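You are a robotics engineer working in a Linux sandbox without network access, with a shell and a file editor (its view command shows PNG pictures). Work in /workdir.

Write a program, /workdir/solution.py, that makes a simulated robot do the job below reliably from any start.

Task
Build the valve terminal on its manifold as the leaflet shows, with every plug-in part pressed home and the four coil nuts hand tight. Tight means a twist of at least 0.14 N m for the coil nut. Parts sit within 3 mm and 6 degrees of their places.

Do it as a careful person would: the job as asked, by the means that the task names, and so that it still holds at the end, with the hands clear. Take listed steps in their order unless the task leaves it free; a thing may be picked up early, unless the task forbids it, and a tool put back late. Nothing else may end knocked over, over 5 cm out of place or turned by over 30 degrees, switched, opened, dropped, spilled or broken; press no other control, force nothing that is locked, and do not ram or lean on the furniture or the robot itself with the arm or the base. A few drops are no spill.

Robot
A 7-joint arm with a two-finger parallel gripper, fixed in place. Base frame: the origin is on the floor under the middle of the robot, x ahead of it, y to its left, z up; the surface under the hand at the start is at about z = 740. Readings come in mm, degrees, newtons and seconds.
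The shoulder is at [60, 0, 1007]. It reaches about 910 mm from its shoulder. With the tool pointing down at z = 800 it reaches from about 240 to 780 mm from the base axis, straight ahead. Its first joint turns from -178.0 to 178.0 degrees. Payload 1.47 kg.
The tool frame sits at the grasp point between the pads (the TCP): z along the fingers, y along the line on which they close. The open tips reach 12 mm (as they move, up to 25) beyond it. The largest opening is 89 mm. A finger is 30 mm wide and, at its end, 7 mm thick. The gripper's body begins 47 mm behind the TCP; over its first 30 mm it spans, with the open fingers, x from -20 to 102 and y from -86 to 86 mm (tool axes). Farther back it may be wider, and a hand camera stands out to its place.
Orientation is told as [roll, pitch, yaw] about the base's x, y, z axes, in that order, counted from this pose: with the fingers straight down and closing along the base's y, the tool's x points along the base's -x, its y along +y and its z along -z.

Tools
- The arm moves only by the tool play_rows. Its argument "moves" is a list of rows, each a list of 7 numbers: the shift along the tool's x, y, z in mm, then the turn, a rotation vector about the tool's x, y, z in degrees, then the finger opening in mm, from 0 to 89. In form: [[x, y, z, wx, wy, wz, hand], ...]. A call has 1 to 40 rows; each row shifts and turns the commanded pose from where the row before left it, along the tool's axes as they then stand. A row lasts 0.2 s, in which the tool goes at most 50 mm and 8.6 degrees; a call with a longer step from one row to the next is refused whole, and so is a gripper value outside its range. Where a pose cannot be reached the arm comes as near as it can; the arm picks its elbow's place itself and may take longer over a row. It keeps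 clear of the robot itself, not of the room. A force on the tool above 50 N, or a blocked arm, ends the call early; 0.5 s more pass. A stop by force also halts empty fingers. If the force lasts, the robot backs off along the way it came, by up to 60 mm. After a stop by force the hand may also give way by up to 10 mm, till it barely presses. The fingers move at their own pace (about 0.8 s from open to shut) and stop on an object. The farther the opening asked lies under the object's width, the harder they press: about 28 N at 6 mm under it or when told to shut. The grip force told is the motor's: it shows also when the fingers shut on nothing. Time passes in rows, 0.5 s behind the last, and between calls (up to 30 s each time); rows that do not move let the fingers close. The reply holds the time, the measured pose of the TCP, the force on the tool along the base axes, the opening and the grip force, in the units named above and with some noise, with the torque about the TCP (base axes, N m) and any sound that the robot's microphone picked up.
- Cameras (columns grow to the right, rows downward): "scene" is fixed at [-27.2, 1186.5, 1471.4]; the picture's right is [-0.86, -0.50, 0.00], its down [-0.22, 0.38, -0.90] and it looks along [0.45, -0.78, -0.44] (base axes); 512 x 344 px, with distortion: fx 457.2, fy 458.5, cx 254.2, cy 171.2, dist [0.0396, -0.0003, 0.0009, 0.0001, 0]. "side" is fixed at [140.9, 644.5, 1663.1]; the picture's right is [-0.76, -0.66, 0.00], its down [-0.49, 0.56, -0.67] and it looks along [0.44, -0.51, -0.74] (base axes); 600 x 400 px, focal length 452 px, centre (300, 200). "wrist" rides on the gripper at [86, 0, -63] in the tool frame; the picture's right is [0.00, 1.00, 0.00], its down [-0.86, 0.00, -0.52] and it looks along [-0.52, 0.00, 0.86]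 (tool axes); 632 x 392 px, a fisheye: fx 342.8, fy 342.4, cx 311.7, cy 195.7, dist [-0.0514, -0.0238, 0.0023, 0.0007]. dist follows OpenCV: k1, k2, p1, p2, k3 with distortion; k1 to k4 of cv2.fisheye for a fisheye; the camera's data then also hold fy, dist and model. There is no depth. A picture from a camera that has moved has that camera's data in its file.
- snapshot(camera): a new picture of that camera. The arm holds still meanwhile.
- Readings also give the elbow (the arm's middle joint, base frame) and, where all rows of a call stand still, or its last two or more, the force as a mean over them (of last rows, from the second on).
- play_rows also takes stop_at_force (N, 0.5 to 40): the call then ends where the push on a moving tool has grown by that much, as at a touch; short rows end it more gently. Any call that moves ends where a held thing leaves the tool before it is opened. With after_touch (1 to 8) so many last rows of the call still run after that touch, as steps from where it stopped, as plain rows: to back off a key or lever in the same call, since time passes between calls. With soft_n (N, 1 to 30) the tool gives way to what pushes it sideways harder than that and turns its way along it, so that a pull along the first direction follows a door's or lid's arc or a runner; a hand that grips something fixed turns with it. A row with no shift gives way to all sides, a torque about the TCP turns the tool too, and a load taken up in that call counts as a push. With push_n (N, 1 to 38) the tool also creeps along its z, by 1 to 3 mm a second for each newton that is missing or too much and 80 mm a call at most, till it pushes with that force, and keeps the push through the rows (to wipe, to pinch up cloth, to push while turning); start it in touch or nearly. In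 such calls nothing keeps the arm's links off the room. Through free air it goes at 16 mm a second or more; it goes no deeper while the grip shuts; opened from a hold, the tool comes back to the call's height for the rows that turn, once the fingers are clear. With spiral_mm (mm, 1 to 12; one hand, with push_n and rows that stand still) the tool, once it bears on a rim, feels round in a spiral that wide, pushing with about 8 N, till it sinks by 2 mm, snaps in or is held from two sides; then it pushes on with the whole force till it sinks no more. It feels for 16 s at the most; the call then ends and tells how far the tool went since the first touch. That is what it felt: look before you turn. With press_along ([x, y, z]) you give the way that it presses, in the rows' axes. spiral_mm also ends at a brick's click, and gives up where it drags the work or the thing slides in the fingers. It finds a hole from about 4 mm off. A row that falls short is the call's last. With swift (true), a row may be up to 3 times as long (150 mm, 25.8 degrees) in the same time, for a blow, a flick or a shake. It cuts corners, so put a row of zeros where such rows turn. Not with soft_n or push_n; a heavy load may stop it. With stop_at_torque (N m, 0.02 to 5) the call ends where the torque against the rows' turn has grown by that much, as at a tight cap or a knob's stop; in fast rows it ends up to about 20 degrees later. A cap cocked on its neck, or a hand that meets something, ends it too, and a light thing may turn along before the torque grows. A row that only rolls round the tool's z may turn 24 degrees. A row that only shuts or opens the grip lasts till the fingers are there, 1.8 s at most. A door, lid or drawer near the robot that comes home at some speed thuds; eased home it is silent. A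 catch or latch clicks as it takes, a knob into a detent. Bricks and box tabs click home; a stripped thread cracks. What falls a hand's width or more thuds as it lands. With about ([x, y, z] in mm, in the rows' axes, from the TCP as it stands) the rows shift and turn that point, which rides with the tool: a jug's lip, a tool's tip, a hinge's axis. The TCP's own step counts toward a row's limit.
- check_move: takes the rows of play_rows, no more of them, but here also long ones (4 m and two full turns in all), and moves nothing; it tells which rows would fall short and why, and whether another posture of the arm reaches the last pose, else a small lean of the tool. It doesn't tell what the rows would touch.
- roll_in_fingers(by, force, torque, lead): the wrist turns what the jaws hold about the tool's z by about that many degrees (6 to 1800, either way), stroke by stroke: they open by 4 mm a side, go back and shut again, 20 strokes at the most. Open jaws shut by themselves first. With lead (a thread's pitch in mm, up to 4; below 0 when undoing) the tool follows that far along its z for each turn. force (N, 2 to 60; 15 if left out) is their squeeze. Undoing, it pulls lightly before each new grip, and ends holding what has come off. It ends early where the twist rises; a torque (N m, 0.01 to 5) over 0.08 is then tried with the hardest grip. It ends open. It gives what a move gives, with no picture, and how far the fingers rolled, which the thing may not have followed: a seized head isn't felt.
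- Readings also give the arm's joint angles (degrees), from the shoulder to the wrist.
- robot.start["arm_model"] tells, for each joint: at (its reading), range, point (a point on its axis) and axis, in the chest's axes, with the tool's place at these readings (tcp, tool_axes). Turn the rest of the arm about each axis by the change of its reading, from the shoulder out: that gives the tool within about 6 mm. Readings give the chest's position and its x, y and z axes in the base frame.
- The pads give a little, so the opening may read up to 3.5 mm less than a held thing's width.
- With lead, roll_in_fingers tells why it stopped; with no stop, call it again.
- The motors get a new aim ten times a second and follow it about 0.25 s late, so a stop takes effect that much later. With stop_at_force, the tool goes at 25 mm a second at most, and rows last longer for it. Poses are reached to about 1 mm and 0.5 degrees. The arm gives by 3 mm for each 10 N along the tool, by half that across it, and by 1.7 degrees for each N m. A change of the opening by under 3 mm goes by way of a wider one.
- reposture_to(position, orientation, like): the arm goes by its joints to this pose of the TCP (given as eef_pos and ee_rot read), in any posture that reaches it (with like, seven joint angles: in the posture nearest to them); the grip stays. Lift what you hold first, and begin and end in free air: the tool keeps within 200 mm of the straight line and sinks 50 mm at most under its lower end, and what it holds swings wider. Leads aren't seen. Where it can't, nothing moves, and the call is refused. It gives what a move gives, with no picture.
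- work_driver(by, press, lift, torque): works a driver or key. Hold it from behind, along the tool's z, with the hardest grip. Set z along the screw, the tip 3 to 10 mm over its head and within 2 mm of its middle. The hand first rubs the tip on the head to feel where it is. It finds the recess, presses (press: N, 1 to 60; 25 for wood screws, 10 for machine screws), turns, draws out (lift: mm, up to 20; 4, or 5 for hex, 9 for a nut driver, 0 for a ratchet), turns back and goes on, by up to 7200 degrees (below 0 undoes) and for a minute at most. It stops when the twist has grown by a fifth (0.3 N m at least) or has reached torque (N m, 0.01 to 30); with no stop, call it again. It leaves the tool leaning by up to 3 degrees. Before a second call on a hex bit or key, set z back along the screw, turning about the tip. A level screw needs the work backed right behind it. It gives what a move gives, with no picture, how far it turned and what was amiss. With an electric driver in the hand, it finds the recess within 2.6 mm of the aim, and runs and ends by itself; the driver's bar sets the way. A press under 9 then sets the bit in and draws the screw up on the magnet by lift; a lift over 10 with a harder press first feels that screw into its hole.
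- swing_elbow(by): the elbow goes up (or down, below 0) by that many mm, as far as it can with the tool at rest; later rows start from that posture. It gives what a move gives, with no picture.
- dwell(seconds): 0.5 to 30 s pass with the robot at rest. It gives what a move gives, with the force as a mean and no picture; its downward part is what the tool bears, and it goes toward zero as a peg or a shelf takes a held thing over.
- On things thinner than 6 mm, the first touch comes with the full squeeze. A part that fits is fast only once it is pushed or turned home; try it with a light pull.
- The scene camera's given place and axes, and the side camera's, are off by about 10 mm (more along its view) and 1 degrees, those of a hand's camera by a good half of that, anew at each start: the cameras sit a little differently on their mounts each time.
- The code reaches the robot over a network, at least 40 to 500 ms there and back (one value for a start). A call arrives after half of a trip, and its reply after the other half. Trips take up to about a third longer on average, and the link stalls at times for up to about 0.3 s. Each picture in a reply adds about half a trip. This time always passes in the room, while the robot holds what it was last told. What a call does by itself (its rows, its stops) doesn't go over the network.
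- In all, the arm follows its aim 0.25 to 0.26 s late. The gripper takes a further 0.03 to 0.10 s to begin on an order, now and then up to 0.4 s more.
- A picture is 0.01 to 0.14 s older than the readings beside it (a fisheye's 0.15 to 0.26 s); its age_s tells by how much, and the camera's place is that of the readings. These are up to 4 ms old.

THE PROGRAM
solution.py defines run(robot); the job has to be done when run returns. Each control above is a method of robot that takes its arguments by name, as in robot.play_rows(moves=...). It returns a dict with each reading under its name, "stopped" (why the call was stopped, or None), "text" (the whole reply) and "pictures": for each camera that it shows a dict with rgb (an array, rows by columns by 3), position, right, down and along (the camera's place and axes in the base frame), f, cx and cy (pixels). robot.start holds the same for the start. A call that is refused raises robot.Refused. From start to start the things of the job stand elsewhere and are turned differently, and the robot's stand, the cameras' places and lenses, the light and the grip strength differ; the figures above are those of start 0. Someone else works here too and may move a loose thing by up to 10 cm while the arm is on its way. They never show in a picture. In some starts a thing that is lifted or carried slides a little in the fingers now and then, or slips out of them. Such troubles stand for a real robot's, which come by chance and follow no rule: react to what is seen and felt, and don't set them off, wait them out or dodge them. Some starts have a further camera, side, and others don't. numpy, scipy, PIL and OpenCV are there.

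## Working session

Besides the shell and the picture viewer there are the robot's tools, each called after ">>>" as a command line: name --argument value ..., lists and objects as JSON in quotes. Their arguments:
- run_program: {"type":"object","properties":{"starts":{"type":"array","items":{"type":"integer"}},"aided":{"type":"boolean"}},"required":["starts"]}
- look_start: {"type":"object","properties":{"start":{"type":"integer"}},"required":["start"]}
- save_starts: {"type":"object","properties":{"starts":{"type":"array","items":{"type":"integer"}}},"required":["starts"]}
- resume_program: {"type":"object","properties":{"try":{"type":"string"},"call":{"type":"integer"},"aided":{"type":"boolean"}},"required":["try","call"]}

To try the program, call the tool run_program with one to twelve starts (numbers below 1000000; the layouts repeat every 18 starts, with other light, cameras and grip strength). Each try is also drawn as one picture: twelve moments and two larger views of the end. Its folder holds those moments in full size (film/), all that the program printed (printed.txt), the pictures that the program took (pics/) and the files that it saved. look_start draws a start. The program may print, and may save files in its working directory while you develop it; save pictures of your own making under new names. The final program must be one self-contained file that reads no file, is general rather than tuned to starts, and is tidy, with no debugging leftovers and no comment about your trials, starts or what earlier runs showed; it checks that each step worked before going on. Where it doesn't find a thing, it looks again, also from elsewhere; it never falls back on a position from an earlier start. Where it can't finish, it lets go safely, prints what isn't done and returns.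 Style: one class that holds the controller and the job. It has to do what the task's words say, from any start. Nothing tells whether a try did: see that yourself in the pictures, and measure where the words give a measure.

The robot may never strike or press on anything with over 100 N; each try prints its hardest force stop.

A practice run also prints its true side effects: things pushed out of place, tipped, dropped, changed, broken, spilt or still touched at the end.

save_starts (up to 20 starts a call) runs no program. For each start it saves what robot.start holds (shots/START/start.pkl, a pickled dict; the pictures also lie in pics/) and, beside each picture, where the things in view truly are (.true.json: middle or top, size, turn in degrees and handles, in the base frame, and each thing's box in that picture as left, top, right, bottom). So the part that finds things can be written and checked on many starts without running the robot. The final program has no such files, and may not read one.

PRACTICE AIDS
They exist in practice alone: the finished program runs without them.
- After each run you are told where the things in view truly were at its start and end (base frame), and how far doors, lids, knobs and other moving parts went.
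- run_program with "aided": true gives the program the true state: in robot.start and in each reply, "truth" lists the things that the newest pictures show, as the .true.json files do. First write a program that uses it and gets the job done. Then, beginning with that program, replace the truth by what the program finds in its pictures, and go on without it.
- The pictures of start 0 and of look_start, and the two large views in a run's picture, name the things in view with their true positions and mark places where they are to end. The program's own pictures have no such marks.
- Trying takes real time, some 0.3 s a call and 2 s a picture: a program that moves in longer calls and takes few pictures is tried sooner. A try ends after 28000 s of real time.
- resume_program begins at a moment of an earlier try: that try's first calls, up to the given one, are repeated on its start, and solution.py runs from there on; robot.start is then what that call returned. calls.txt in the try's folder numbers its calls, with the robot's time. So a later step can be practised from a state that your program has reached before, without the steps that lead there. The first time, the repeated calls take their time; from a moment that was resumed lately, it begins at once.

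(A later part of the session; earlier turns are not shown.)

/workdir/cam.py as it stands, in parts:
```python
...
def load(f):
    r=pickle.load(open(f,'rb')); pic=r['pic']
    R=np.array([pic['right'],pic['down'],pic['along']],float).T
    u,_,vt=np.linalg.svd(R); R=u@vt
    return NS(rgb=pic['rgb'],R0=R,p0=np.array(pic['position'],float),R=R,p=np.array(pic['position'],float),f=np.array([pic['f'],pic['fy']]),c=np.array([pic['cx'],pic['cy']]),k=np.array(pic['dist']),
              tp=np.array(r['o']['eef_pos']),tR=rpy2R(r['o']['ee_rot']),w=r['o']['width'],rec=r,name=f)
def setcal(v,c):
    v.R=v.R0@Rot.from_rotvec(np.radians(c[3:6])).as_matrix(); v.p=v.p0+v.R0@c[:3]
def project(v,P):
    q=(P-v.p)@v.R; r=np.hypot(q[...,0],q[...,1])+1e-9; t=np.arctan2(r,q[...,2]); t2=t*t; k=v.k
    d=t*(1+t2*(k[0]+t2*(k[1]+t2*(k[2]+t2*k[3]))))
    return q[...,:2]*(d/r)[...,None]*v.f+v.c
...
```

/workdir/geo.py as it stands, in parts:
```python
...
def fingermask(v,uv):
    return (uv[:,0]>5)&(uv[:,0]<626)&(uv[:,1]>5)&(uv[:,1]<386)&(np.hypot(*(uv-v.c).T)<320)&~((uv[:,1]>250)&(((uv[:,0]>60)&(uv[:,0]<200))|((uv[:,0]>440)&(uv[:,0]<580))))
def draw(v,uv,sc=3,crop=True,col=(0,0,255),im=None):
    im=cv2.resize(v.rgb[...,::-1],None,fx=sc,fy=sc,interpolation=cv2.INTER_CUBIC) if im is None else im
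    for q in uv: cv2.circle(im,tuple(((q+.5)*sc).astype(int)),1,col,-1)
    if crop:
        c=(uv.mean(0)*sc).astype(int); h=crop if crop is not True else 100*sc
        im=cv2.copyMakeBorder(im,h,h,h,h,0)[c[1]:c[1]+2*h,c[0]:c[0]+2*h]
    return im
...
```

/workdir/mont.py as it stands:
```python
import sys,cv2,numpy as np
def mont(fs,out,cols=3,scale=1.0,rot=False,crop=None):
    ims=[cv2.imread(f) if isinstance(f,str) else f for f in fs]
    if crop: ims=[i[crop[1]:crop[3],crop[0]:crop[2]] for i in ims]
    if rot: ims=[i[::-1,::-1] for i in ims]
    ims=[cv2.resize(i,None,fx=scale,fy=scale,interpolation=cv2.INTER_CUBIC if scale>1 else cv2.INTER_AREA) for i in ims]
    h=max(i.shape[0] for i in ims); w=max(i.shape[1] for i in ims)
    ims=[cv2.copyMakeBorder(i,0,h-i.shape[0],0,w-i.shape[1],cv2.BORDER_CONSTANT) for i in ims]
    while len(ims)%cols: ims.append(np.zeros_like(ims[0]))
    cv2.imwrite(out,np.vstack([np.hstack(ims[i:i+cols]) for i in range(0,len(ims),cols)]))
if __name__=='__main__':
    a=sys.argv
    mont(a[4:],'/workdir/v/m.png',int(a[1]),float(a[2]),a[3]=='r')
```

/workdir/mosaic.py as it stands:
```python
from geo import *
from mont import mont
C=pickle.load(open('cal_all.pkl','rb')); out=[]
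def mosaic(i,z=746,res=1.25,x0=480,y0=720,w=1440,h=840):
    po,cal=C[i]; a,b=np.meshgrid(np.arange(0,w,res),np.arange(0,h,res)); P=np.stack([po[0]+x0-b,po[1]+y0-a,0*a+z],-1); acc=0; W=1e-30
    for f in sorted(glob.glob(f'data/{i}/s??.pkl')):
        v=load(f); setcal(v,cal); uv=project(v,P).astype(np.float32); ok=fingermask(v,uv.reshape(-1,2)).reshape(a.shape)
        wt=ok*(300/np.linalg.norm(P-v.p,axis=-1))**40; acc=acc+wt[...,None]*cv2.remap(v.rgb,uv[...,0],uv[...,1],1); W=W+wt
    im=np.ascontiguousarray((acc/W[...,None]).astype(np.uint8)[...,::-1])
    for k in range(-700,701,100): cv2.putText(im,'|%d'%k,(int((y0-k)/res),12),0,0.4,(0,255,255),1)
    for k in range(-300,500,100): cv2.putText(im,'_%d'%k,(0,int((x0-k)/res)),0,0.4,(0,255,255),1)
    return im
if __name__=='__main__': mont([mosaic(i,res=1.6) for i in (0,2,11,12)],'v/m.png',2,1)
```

View /workdir/v/m.png

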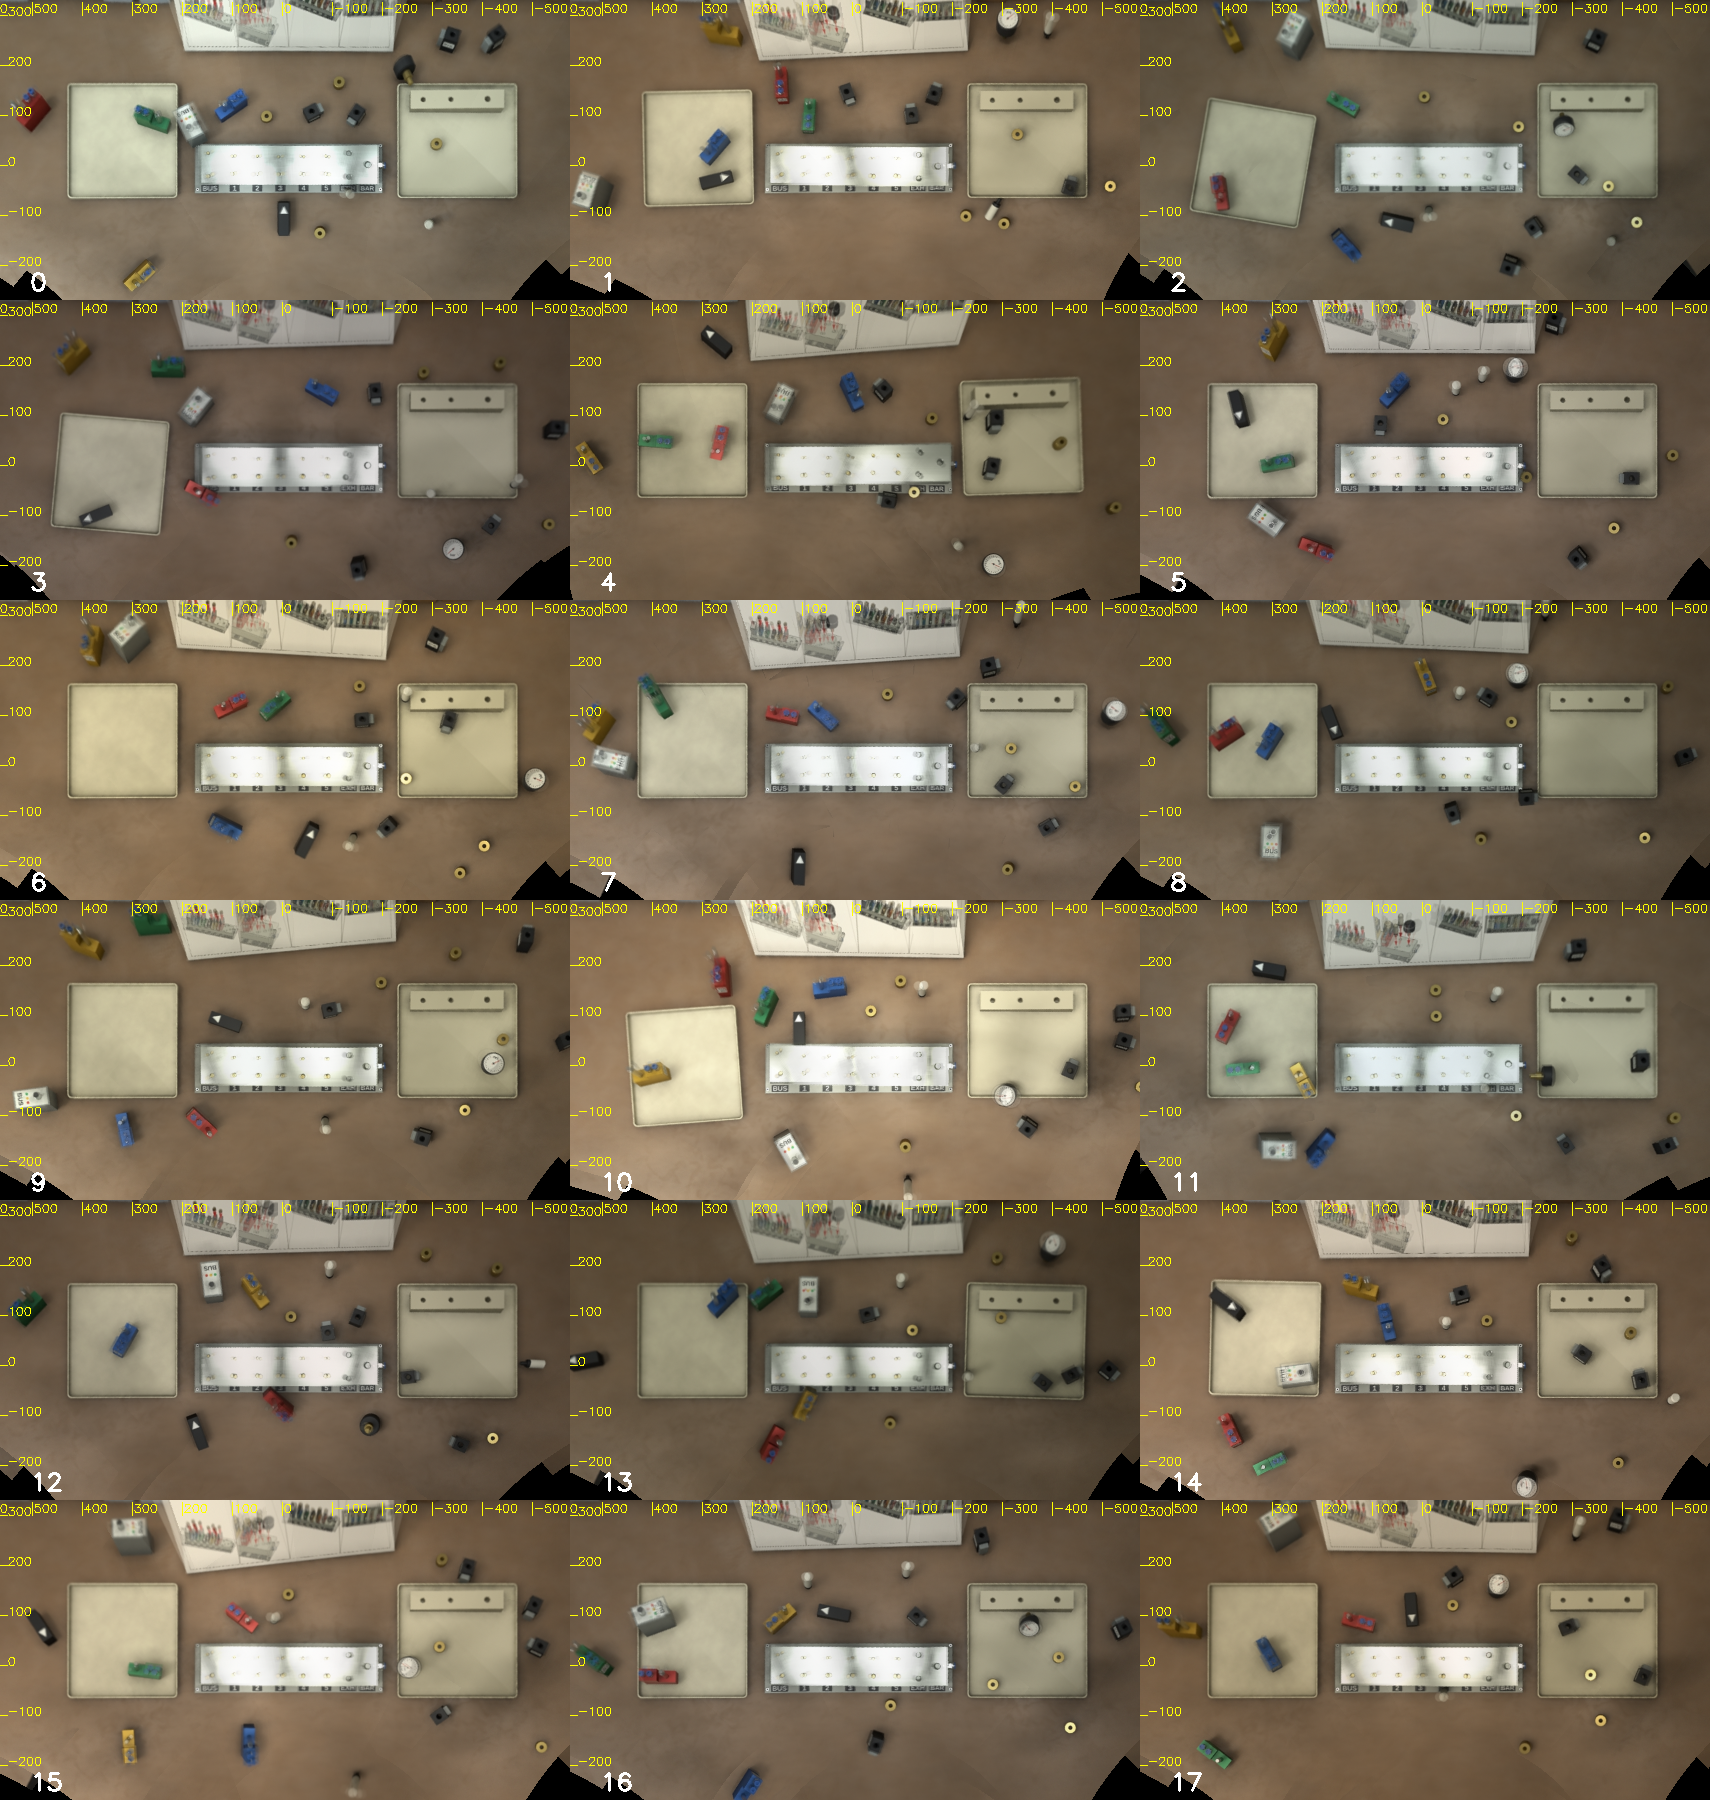

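```bash
cd /workdir
cat > t2.py <<'EOF'
from mosaic import *
np.set_printoptions(suppress=True,linewidth=200)
Rm=np.array([[0,-.856,-.517],[1,0,0],[0,-.517,.856]]); u,_,vt=np.linalg.svd(Rm); Rm=u@vt
A=[];b=[];rv=[]
for i in range(18):
    for f in glob.glob(f'data/{i}/*.pkl'):
        v=load(f); tR=v.R@Rm.T; a=np.zeros((3,3+54)); a[:,:3]=tR; a[:,3+3*i:6+3*i]=np.eye(3); A.append(a); b.append(v.p-v.tp); rv.append(np.degrees(Rot.from_matrix(v.tR.T@tR).as_rotvec()))
A=np.vstack(A); b=np.hstack(b); x=np.linalg.lstsq(A,b,rcond=None)[0]; print(x[:3].round(2),x[3:].reshape(-1,3).round(1).tolist(),(A@x-b).reshape(-1,3).std(0),np.mean(rv,0),np.std(rv,0))
out=[]
for i,(gx,gy,gz) in {0:(188,-247,760),11:(-18,-245,760),2:(80,-285,760),12:(-120,-160,760),5:(180,-190,765),17:(150,-150,765),1:(-90,-283,748)}.items():
    po,cal=C[i]; P=np.array([po[0]+gx,po[1]+gy,gz]); c=[]
    for f in glob.glob(f'data/{i}/*.pkl'):
        v=load(f); setcal(v,cal); uv=project(v,P[None])
        if fingermask(v,uv)[0]: c.append((np.linalg.norm(P-v.p),f,v,uv))
    for d,f,v,uv in sorted(c,key=lambda t:t[0])[:3]: print(i,f,int(d),end='; '); out.append(draw(v,uv,4,130))
mont(out,'v/m.png',7,1)
EOF
python3 t2.py
```

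```text
[ 86.06   0.03 -62.95] [[-1.2, 0.2, 0.8], [-0.8, 0.8, 0.6], [-0.9, -0.8, 0.9], [0.0, -1.1, 0.7], [-0.0, -0.8, 0.7], [-0.4, -1.4, 0.9], [0.5, -1.3, 0.9], [0.1, -1.0, 0.7], [-0.2, -0.8, 0.7], [-1.3, 0.1, 0.8], [-1.1, -0.4, 0.8], [-0.3, 0.6, -2.5], [0.8, 0.3, 0.6], [0.8, -0.4, 0.7], [-1.0, -0.7, 0.8], [0.7, -1.1, 0.9], [0.5, 0.8, 0.7], [0.9, 0.3, 0.7]] [0.32030317 0.27446376 0.19505177] [ 0.0102315  -0.00800559 -0.01967526] [0.0568213  0.05704061 0.0495174 ]
0 data/0/l1.pkl 228; 0 data/0/l2.pkl 291; 0 data/0/l0.pkl 349; 11 data/11/c5.pkl 265; 11 data/11/c3.pkl 288; 11 data/11/s11.pkl 322; 2 data/2/s01.pkl 321; 2 data/2/s14.pkl 324; 2 data/2/s15.pkl 336; 12 data/12/c5.pkl 222; 12 data/12/c3.pkl 293; 12 data/12/s14.pkl 325; 5 data/5/c4.pkl 250; 5 data/5/s12.pkl 341; 5 data/5/s04.pkl 343; 17 data/17/c4.pkl 231; 17 data/17/c2.pkl 314; 17 data/17/s12.pkl 321; 1 data/1/s05.pkl 329; 1 data/1/s11.pkl 331; 1 data/1/s10.pkl 331; 
```

View /workdir/v/m.png

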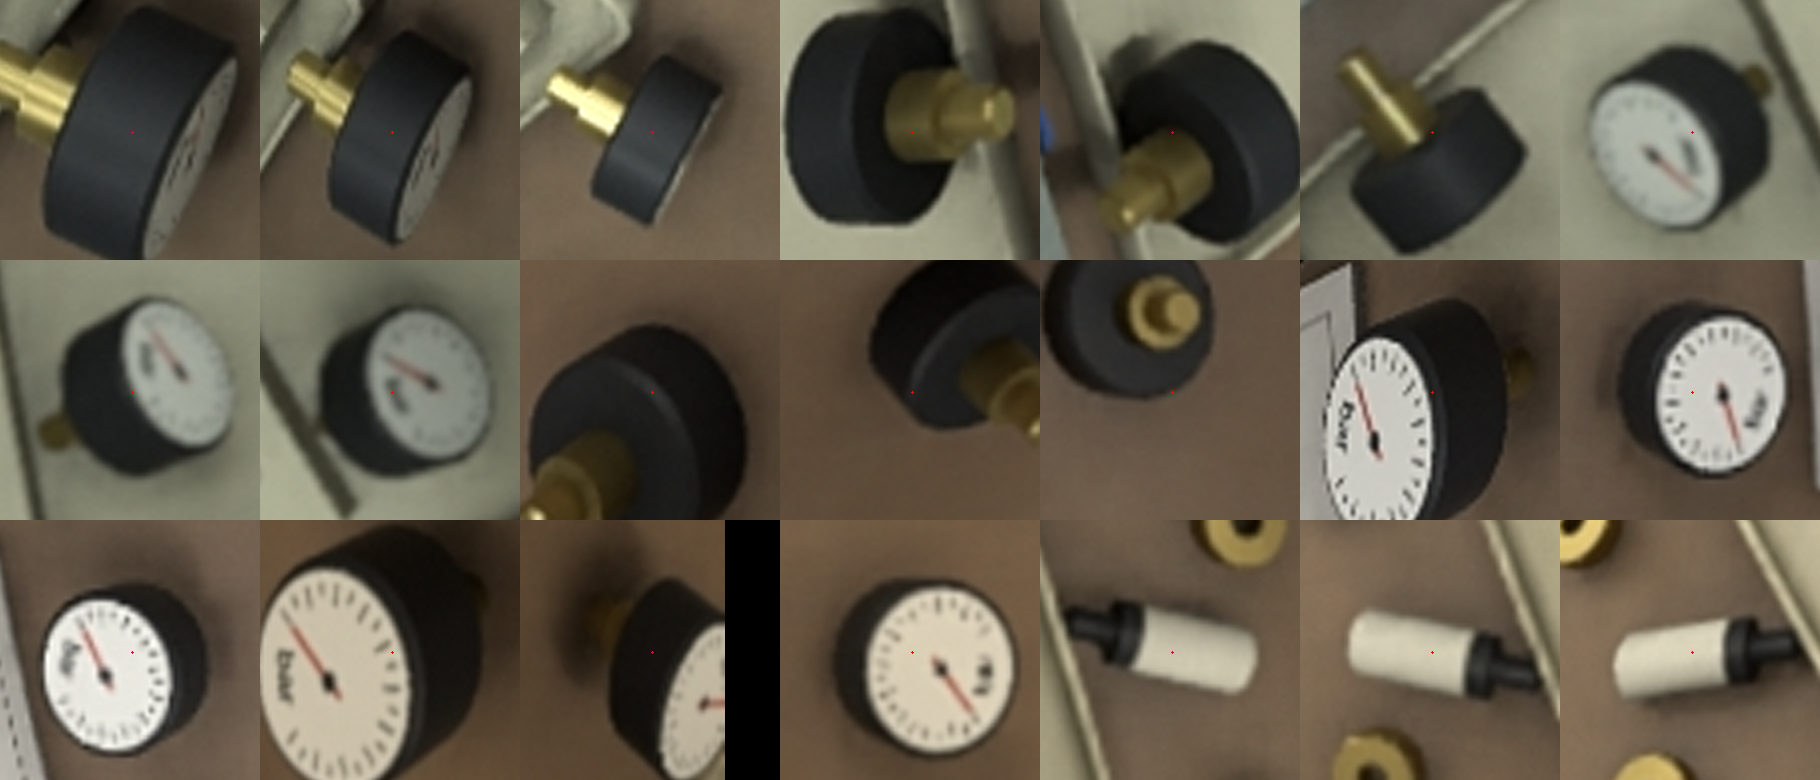

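```bash
cd /workdir && ls && cat dev.py && cat cam.py && cat geo.py
```

```text
__pycache__
ba0.py
cal0.npy
cal0b.npy
cal_all.pkl
calall.py
cam.py
collect_proto.py
data
dev.py
findman_proto.py
fitman.py
fitparts.py
geo.py
man_rough.pkl
mont.py
mosaic.py
pics
runs
shots
solution.py
start0
t1.py
t2.py
v
import numpy as np, cv2, pickle, os, time
from scipy.spatial.transform import Rotation as Rot
R0=np.diag([-1.,1,-1])
def rpy2R(e): return Rot.from_euler('xyz',e,degrees=True).as_matrix()@R0
def R2rpy(R): return Rot.from_matrix(R@R0).as_euler('xyz',degrees=True)
class D:
    def __init__(s,robot):
        s.r=robot; s.take(robot.start); s.n=0; s.log=[]
    def take(s,o):
        s.o=o; s.p=np.array(o['eef_pos'],float); s.R=rpy2R(o['ee_rot']); return o
    def rows(s,p,R,hand,step=45,ang=8):
        p=np.array(p,float)
        rv=Rot.from_matrix(s.R.T@R).as_rotvec()
        n=max(1,int(np.ceil(max(np.linalg.norm(p-s.p)/step,np.degrees(np.linalg.norm(rv))/ang))))
        out=[]
        for i in range(n):
            Ri=s.R@Rot.from_rotvec(rv*i/n).as_matrix()
            out.append([*(Ri.T@(p-s.p)/n),*np.degrees(rv/n),hand])
        return [[float(x) for x in r] for r in out]
    def go(s,p,e,hand=89,step=45,**k):
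        R=rpy2R(e) if np.ndim(e)==1 else e
        rows=s.rows(p,R,hand,step)
        while rows:
            o=s.take(s.r.play_rows(moves=rows[:40],**k)); rows=rows[40:]
            if o['stopped']: break
        print(file=open('log.txt','a'),*('go',np.round(p,1),'->',o['eef_pos'],o['ee_rot'],'w',o['width'],'F',o['force'],'stop',o['stopped'],))
        return o
    def snap(s,name=None,cam='wrist'):
        o=s.r.snapshot(camera=cam)
        pic=o['pictures'][cam]
        rec=dict(pic=pic,o={k:v for k,v in s.o.items() if k not in('pictures','scene','side','wrist')},snap={k:v for k,v in o.items() if k not in('pictures','scene','side','wrist')})
        name=name or 'v%03d'%s.n; s.n+=1
        pickle.dump(rec,open(name+'.pkl','wb')); cv2.imwrite(name+'.png',pic['rgb'][...,::-1])
        return o
CAMP=np.array([86.,0,-63]); CAMA=np.array([-0.517,0,0.856])
def view_pose(target,dist,yaw,lean=0,side=0):
    R=rpy2R([0,0,yaw])@Rot.from_euler('yx',[lean,side],degrees=True).as_matrix()
    return np.array(target,float)-R@(CAMP+CAMA*dist),R
def goyaw(d,p,R,hand=89):
    """turn in pieces, never through the wrist's dead zone"""
    def rel(p,R):
        az=np.degrees(np.arctan2(p[1],p[0]-60)); y=R[:,1]; return (np.degrees(np.arctan2(-y[0],y[1]))-az)%360,az
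    a,az0=rel(d.p,d.R); b,az1=rel(p,R)
    if abs(a-b)>150:
        m=(d.p+p)/2; m[2]=max(d.p[2],p[2]); d.go(m,[0,0,(a+b)/2+(az0+az1)/2],hand)
    return d.go(p,R,hand)
import numpy as np, cv2, pickle, glob
from types import SimpleNamespace as NS
from scipy.spatial.transform import Rotation as Rot
from dev import rpy2R
def load(f):
    r=pickle.load(open(f,'rb')); pic=r['pic']
    R=np.array([pic['right'],pic['down'],pic['along']],float).T
    u,_,vt=np.linalg.svd(R); R=u@vt
    return NS(rgb=pic['rgb'],R0=R,p0=np.array(pic['position'],float),R=R,p=np.array(pic['position'],float),f=np.array([pic['f'],pic['fy']]),c=np.array([pic['cx'],pic['cy']]),k=np.array(pic['dist']),
              tp=np.array(r['o']['eef_pos']),tR=rpy2R(r['o']['ee_rot']),w=r['o']['width'],rec=r,name=f)
def setcal(v,c):
    v.R=v.R0@Rot.from_rotvec(np.radians(c[3:6])).as_matrix(); v.p=v.p0+v.R0@c[:3]
def project(v,P):
    q=(P-v.p)@v.R; r=np.hypot(q[...,0],q[...,1])+1e-9; t=np.arctan2(r,q[...,2]); t2=t*t; k=v.k
    d=t*(1+t2*(k[0]+t2*(k[1]+t2*(k[2]+t2*k[3]))))
    return q[...,:2]*(d/r)[...,None]*v.f+v.c
def rays(v,uv):
    m=(np.asarray(uv,float)-v.c)/v.f; d=np.hypot(m[...,0],m[...,1])+1e-9; t=d.copy(); k=v.k
    for _ in range(8):
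        t2=t*t; t=d/(1+t2*(k[0]+t2*(k[1]+t2*(k[2]+t2*k[3]))))
    q=np.concatenate([m*(np.sin(t)/d)[...,None],np.cos(t)[...,None]],-1)
    return q@v.R.T
def onplane(v,uv,z):
    r=rays(v,uv); return v.p+r*((z-v.p[2])/r[...,2])[...,None]
def rectify(v,o,ex,ey,w,h,res):
    a,b=np.meshgrid(np.arange(int(w/res))*res,np.arange(int(h/res))*res)
    uv=project(v,np.array(o,float)+a[...,None]*np.array(ex,float)+b[...,None]*np.array(ey,float)).astype(np.float32)
    return cv2.remap(v.rgb,uv[...,0],uv[...,1],cv2.INTER_CUBIC)
def triang(vs,uvs):
    A=np.zeros((3,3));b=np.zeros(3)
    for v,uv in zip(vs,uvs):
        r=rays(v,uv); M=np.eye(3)-np.outer(r,r); A+=M; b+=M@v.p
    return np.linalg.solve(A,b)
from cam import *
from scipy.optimize import least_squares
def box(x0,x1,y0,y1,z0,z1,paint=None):
    lo,hi=np.array([x0,y0,z0],float),np.array([x1,y1,z1],float)
    return NS(round=False,c=(lo+hi)/2,h=(hi-lo)/2,paint=paint)
def rod(x,y,r,z0,z1,paint=None):
    s=box(x-r,x+r,y-r,y+r,z0,z1,paint); s.round=True; return s
def inside(solids,P):
    out=np.zeros(len(P),bool)
    for s in solids:
        q=np.abs(P-s.c)/s.h
        out|=(q[:,2]<1)&((np.hypot(q[:,0],q[:,1]) if s.round else q[:,:2].max(1))<1)
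    return out
def blocked(solids,P,eye):
    out=np.zeros(len(P),bool)
    for s in solids:
        o=(P-s.c)/s.h; d=(eye-P)/s.h+1e-9
        a,b=(-1-o)/d,(1-o)/d
        t0,t1=np.minimum(a,b),np.maximum(a,b)
        if s.round:
            A=d[:,0]**2+d[:,1]**2; B=o[:,0]*d[:,0]+o[:,1]*d[:,1]; C=o[:,0]**2+o[:,1]**2-1
            root=np.sqrt(np.maximum(B*B-A*C,0))
            t0[:,0]=t0[:,1]=(-B-root)/A; t1[:,0]=t1[:,1]=(-B+root)/A
        out|=np.maximum(t0.max(1),0)<np.minimum(t1.min(1),1)
    return out
E=np.eye(3)
def samples(solids,marks,gap):
    rows=[]
    for i,s in enumerate(list(solids)+list(marks)):
        mark=i>=len(solids)
        if s.round:
            n=max(10,int(2*np.pi*s.h[0]/gap))
            for a in np.arange(n)*2*np.pi/n:
                r=np.array([np.cos(a),np.sin(a),0])
                for z in ((1,) if mark else (-1,1)):
                    rows.append((i,*(r+z*E[2]),*np.cross(E[2],r),*(z*E[2]),*(E[2] if mark else r)))
        else:
            for k in range(3):
                a,b=E[(k+1)%3],E[(k+2)%3]; n=max(2,int(2*s.h[k]/gap))
                for t in (np.arange(n)+.5)*2/n-1:
                    for u in(-1,1):
                        for w in(-1,1):
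                            q=t*E[k]+u*a+w*b
                            if mark:
                                if k==2 or q[2]<0: continue
                                rows.append((i,*q,*E[k],*E[2],*E[2]))
                            else: rows.append((i,*q,*E[k],*(u*a),*(w*b)))
    r=np.array(rows); al=list(solids)+list(marks); idx=r[:,0].astype(int)
    P=np.array([s.c for s in al])[idx]+np.array([s.h for s in al])[idx]*r[:,1:4]
    A,B=r[:,7:10],r[:,10:13]; e=0.2
    ia,ib,io=inside(solids,P+e*(A-B)),inside(solids,P+e*(B-A)),inside(solids,P+e*(A+B))
    keep=(idx>=len(solids))|(~ia&~ib)|((ia^ib)&io)
    return r[keep]
def visible(solids,marks,S,eye,gap):
    rows=[S[((eye-pts(solids,marks,S))*S[:,7:10]).sum(1).clip(0)+((eye-pts(solids,marks,S))*S[:,10:13]).sum(1).clip(0)>0]]
    for i,s in enumerate(solids):
        if s.round:
            d=(eye-s.c)[:2]; L=np.linalg.norm(d)
            if L<s.h[0]*1.5: continue
            n=max(1,int(2*s.h[2]/gap))
            for sg in(-1,1):
                a=np.arctan2(d[1],d[0])+sg*np.arccos(s.h[0]/L); r=np.array([np.cos(a),np.sin(a),0])
                rows.append([(i,r[0],r[1],t,0,0,1,*r,*r) for t in (np.arange(n)+.5)*2/n-1])
    S=np.vstack(rows); P=pts(solids,marks,S)
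    out=np.where((S[:,7:10]*(eye-P)).sum(1)[:,None]>0,S[:,7:10],0)+np.where((S[:,10:13]*(eye-P)).sum(1)[:,None]>0,S[:,10:13],0)
    out[~out.any(1)]=S[~out.any(1),7:10]
    return S[~blocked(solids,P+0.15*out,eye)]
def pts(solids,marks,S):
    al=list(solids)+list(marks); idx=S[:,0].astype(int)
    return np.array([s.c for s in al])[idx]+np.array([s.h for s in al])[idx]*S[:,1:4]
def feat(v):
    if not hasattr(v,'im'): v.im=cv2.GaussianBlur(np.log(v.rgb.astype(np.float32)+25),(0,0),0.6)
    return v.im
def search(v,uv,n,rad):
    t=np.arange(-rad-1,rad+1.01,0.5); tan=n[:,::-1]*[1,-1]; pr=0
    for s in(-1,0,1):
        q=(uv[:,None]+t[None,:,None]*n[:,None]+s*tan[:,None]).astype(np.float32)
        pr=pr+cv2.remap(feat(v),q[...,0],q[...,1],cv2.INTER_LINEAR,borderMode=cv2.BORDER_REPLICATE)/3
    g=np.linalg.norm(pr[:,2:]-pr[:,:-2],axis=2)/np.sqrt(3); t=t[1:-1]
    pk=np.zeros_like(g); pk[:,1:-1]=g[:,1:-1]*((g[:,1:-1]>=g[:,2:])&(g[:,1:-1]>=g[:,:-2]))
    k=np.argmax(np.sqrt(pk)*np.exp(-0.5*(t/rad)**2),1).clip(1,len(t)-2); i=np.arange(len(k))
    a,b,c=g[i,k-1],g[i,k],g[i,k+1]
    return t[k]+0.25*((a-c)/np.minimum(a-2*b+c,-1e-6)).clip(-1,1),pk[i,k]
def fingermask(v,uv):
    return (uv[:,0]>5)&(uv[:,0]<626)&(uv[:,1]>5)&(uv[:,1]<386)&(np.hypot(*(uv-v.c).T)<320)&~((uv[:,1]>250)&(((uv[:,0]>60)&(uv[:,0]<200))|((uv[:,0]>440)&(uv[:,0]<580))))
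def draw(v,uv,sc=3,crop=True,col=(0,0,255),im=None):
    im=cv2.resize(v.rgb[...,::-1],None,fx=sc,fy=sc,interpolation=cv2.INTER_CUBIC) if im is None else im
    for q in uv: cv2.circle(im,tuple(((q+.5)*sc).astype(int)),1,col,-1)
    if crop:
        c=(uv.mean(0)*sc).astype(int); h=crop if crop is not True else 100*sc
        im=cv2.copyMakeBorder(im,h,h,h,h,0)[c[1]:c[1]+2*h,c[0]:c[0]+2*h]
    return im
def geofit(vs,build,g0,pose0,cal,free_cal=False,gap=2.5,rads=(5,4,3,2,2,1.5),posefree=(1,1,0,0,0,1),perview=False,fix=()):
    """pose: x,y,z,rx,ry,rz"""
    names=[k for k in g0 if k not in fix]; g=dict(g0); pose=np.array(pose0,float); cal=np.array(cal,float); pf=np.array(posefree,bool)
    dv=np.zeros((len(vs),6))
    def unpack(x):
        gg=dict(g); gg.update(zip(names,x[:len(names)])); k=len(names); po=pose.copy(); po[pf]=x[k:k+pf.sum()]; k+=pf.sum()
        c=x[k:k+6] if free_cal else cal; k+=6*free_cal
        return gg,po,c,(x[k:].reshape(-1,6) if perview else dv)
    x=np.r_[[g[k] for k in names],pose[pf],cal if free_cal else [],dv.ravel() if perview else []]; x0=x.copy()
    for rad in rads:
        gg,po,c,dd=unpack(x); so,ma=build(NS(**gg)); S=samples(so,ma,gap); R=Rot.from_euler('xyz',po[3:],degrees=True).as_matrix(); M=[]
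        for v,d in zip(vs,dd):
            setcal(v,c+d); V=visible(so,ma,S,R.T@(v.p-po[:3]),gap); P=pts(so,ma,V)@R.T+po[:3]; uv=project(v,P)
            t=project(v,P+0.1*V[:,4:7]@R.T)-uv; n=t[:,::-1]*[1,-1]/(np.linalg.norm(t,axis=1,keepdims=True)+1e-9)
            ok=fingermask(v,uv); V,uv,n=V[ok],uv[ok],n[ok]; v.uv=uv
            if len(V)==0: M.append((V,uv,n,np.zeros(0))); continue
            off,st=search(v,uv,n,rad); M.append((V,uv+n*off[:,None],n,np.clip((st-0.015)/0.1,0,1)))
        def res(x,split=False):
            gg,po,c,dd=unpack(x); so,ma=build(NS(**gg)); R=Rot.from_euler('xyz',po[3:],degrees=True).as_matrix(); out=[]
            for v,d,(V,q,n,w) in zip(vs,dd,M):
                setcal(v,c+d); out.append(((project(v,pts(so,ma,V)@R.T+po[:3])-q)*n).sum(1)*np.sqrt(w))
            if split: return out
            return np.concatenate(out+[(x-x0)[:len(names)]*0.03]+([(dd/[1,1,1,.2,.2,.2]).ravel()*0.3] if perview else []))
        x=least_squares(res,x,loss='cauchy',f_scale=rad/4,max_nfev=6).x
    gg,po,c,dd=unpack(x)
    print({k:round(float(a),2) for k,a in gg.items()}); print('pose',po.round(2),'cal',c.round(3)); print('med',[round(float(np.median(abs(r[m[3]>.5]))),2) for r,m in zip(res(x,True),M) if len(r)])
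    return gg,po,c,dd
```

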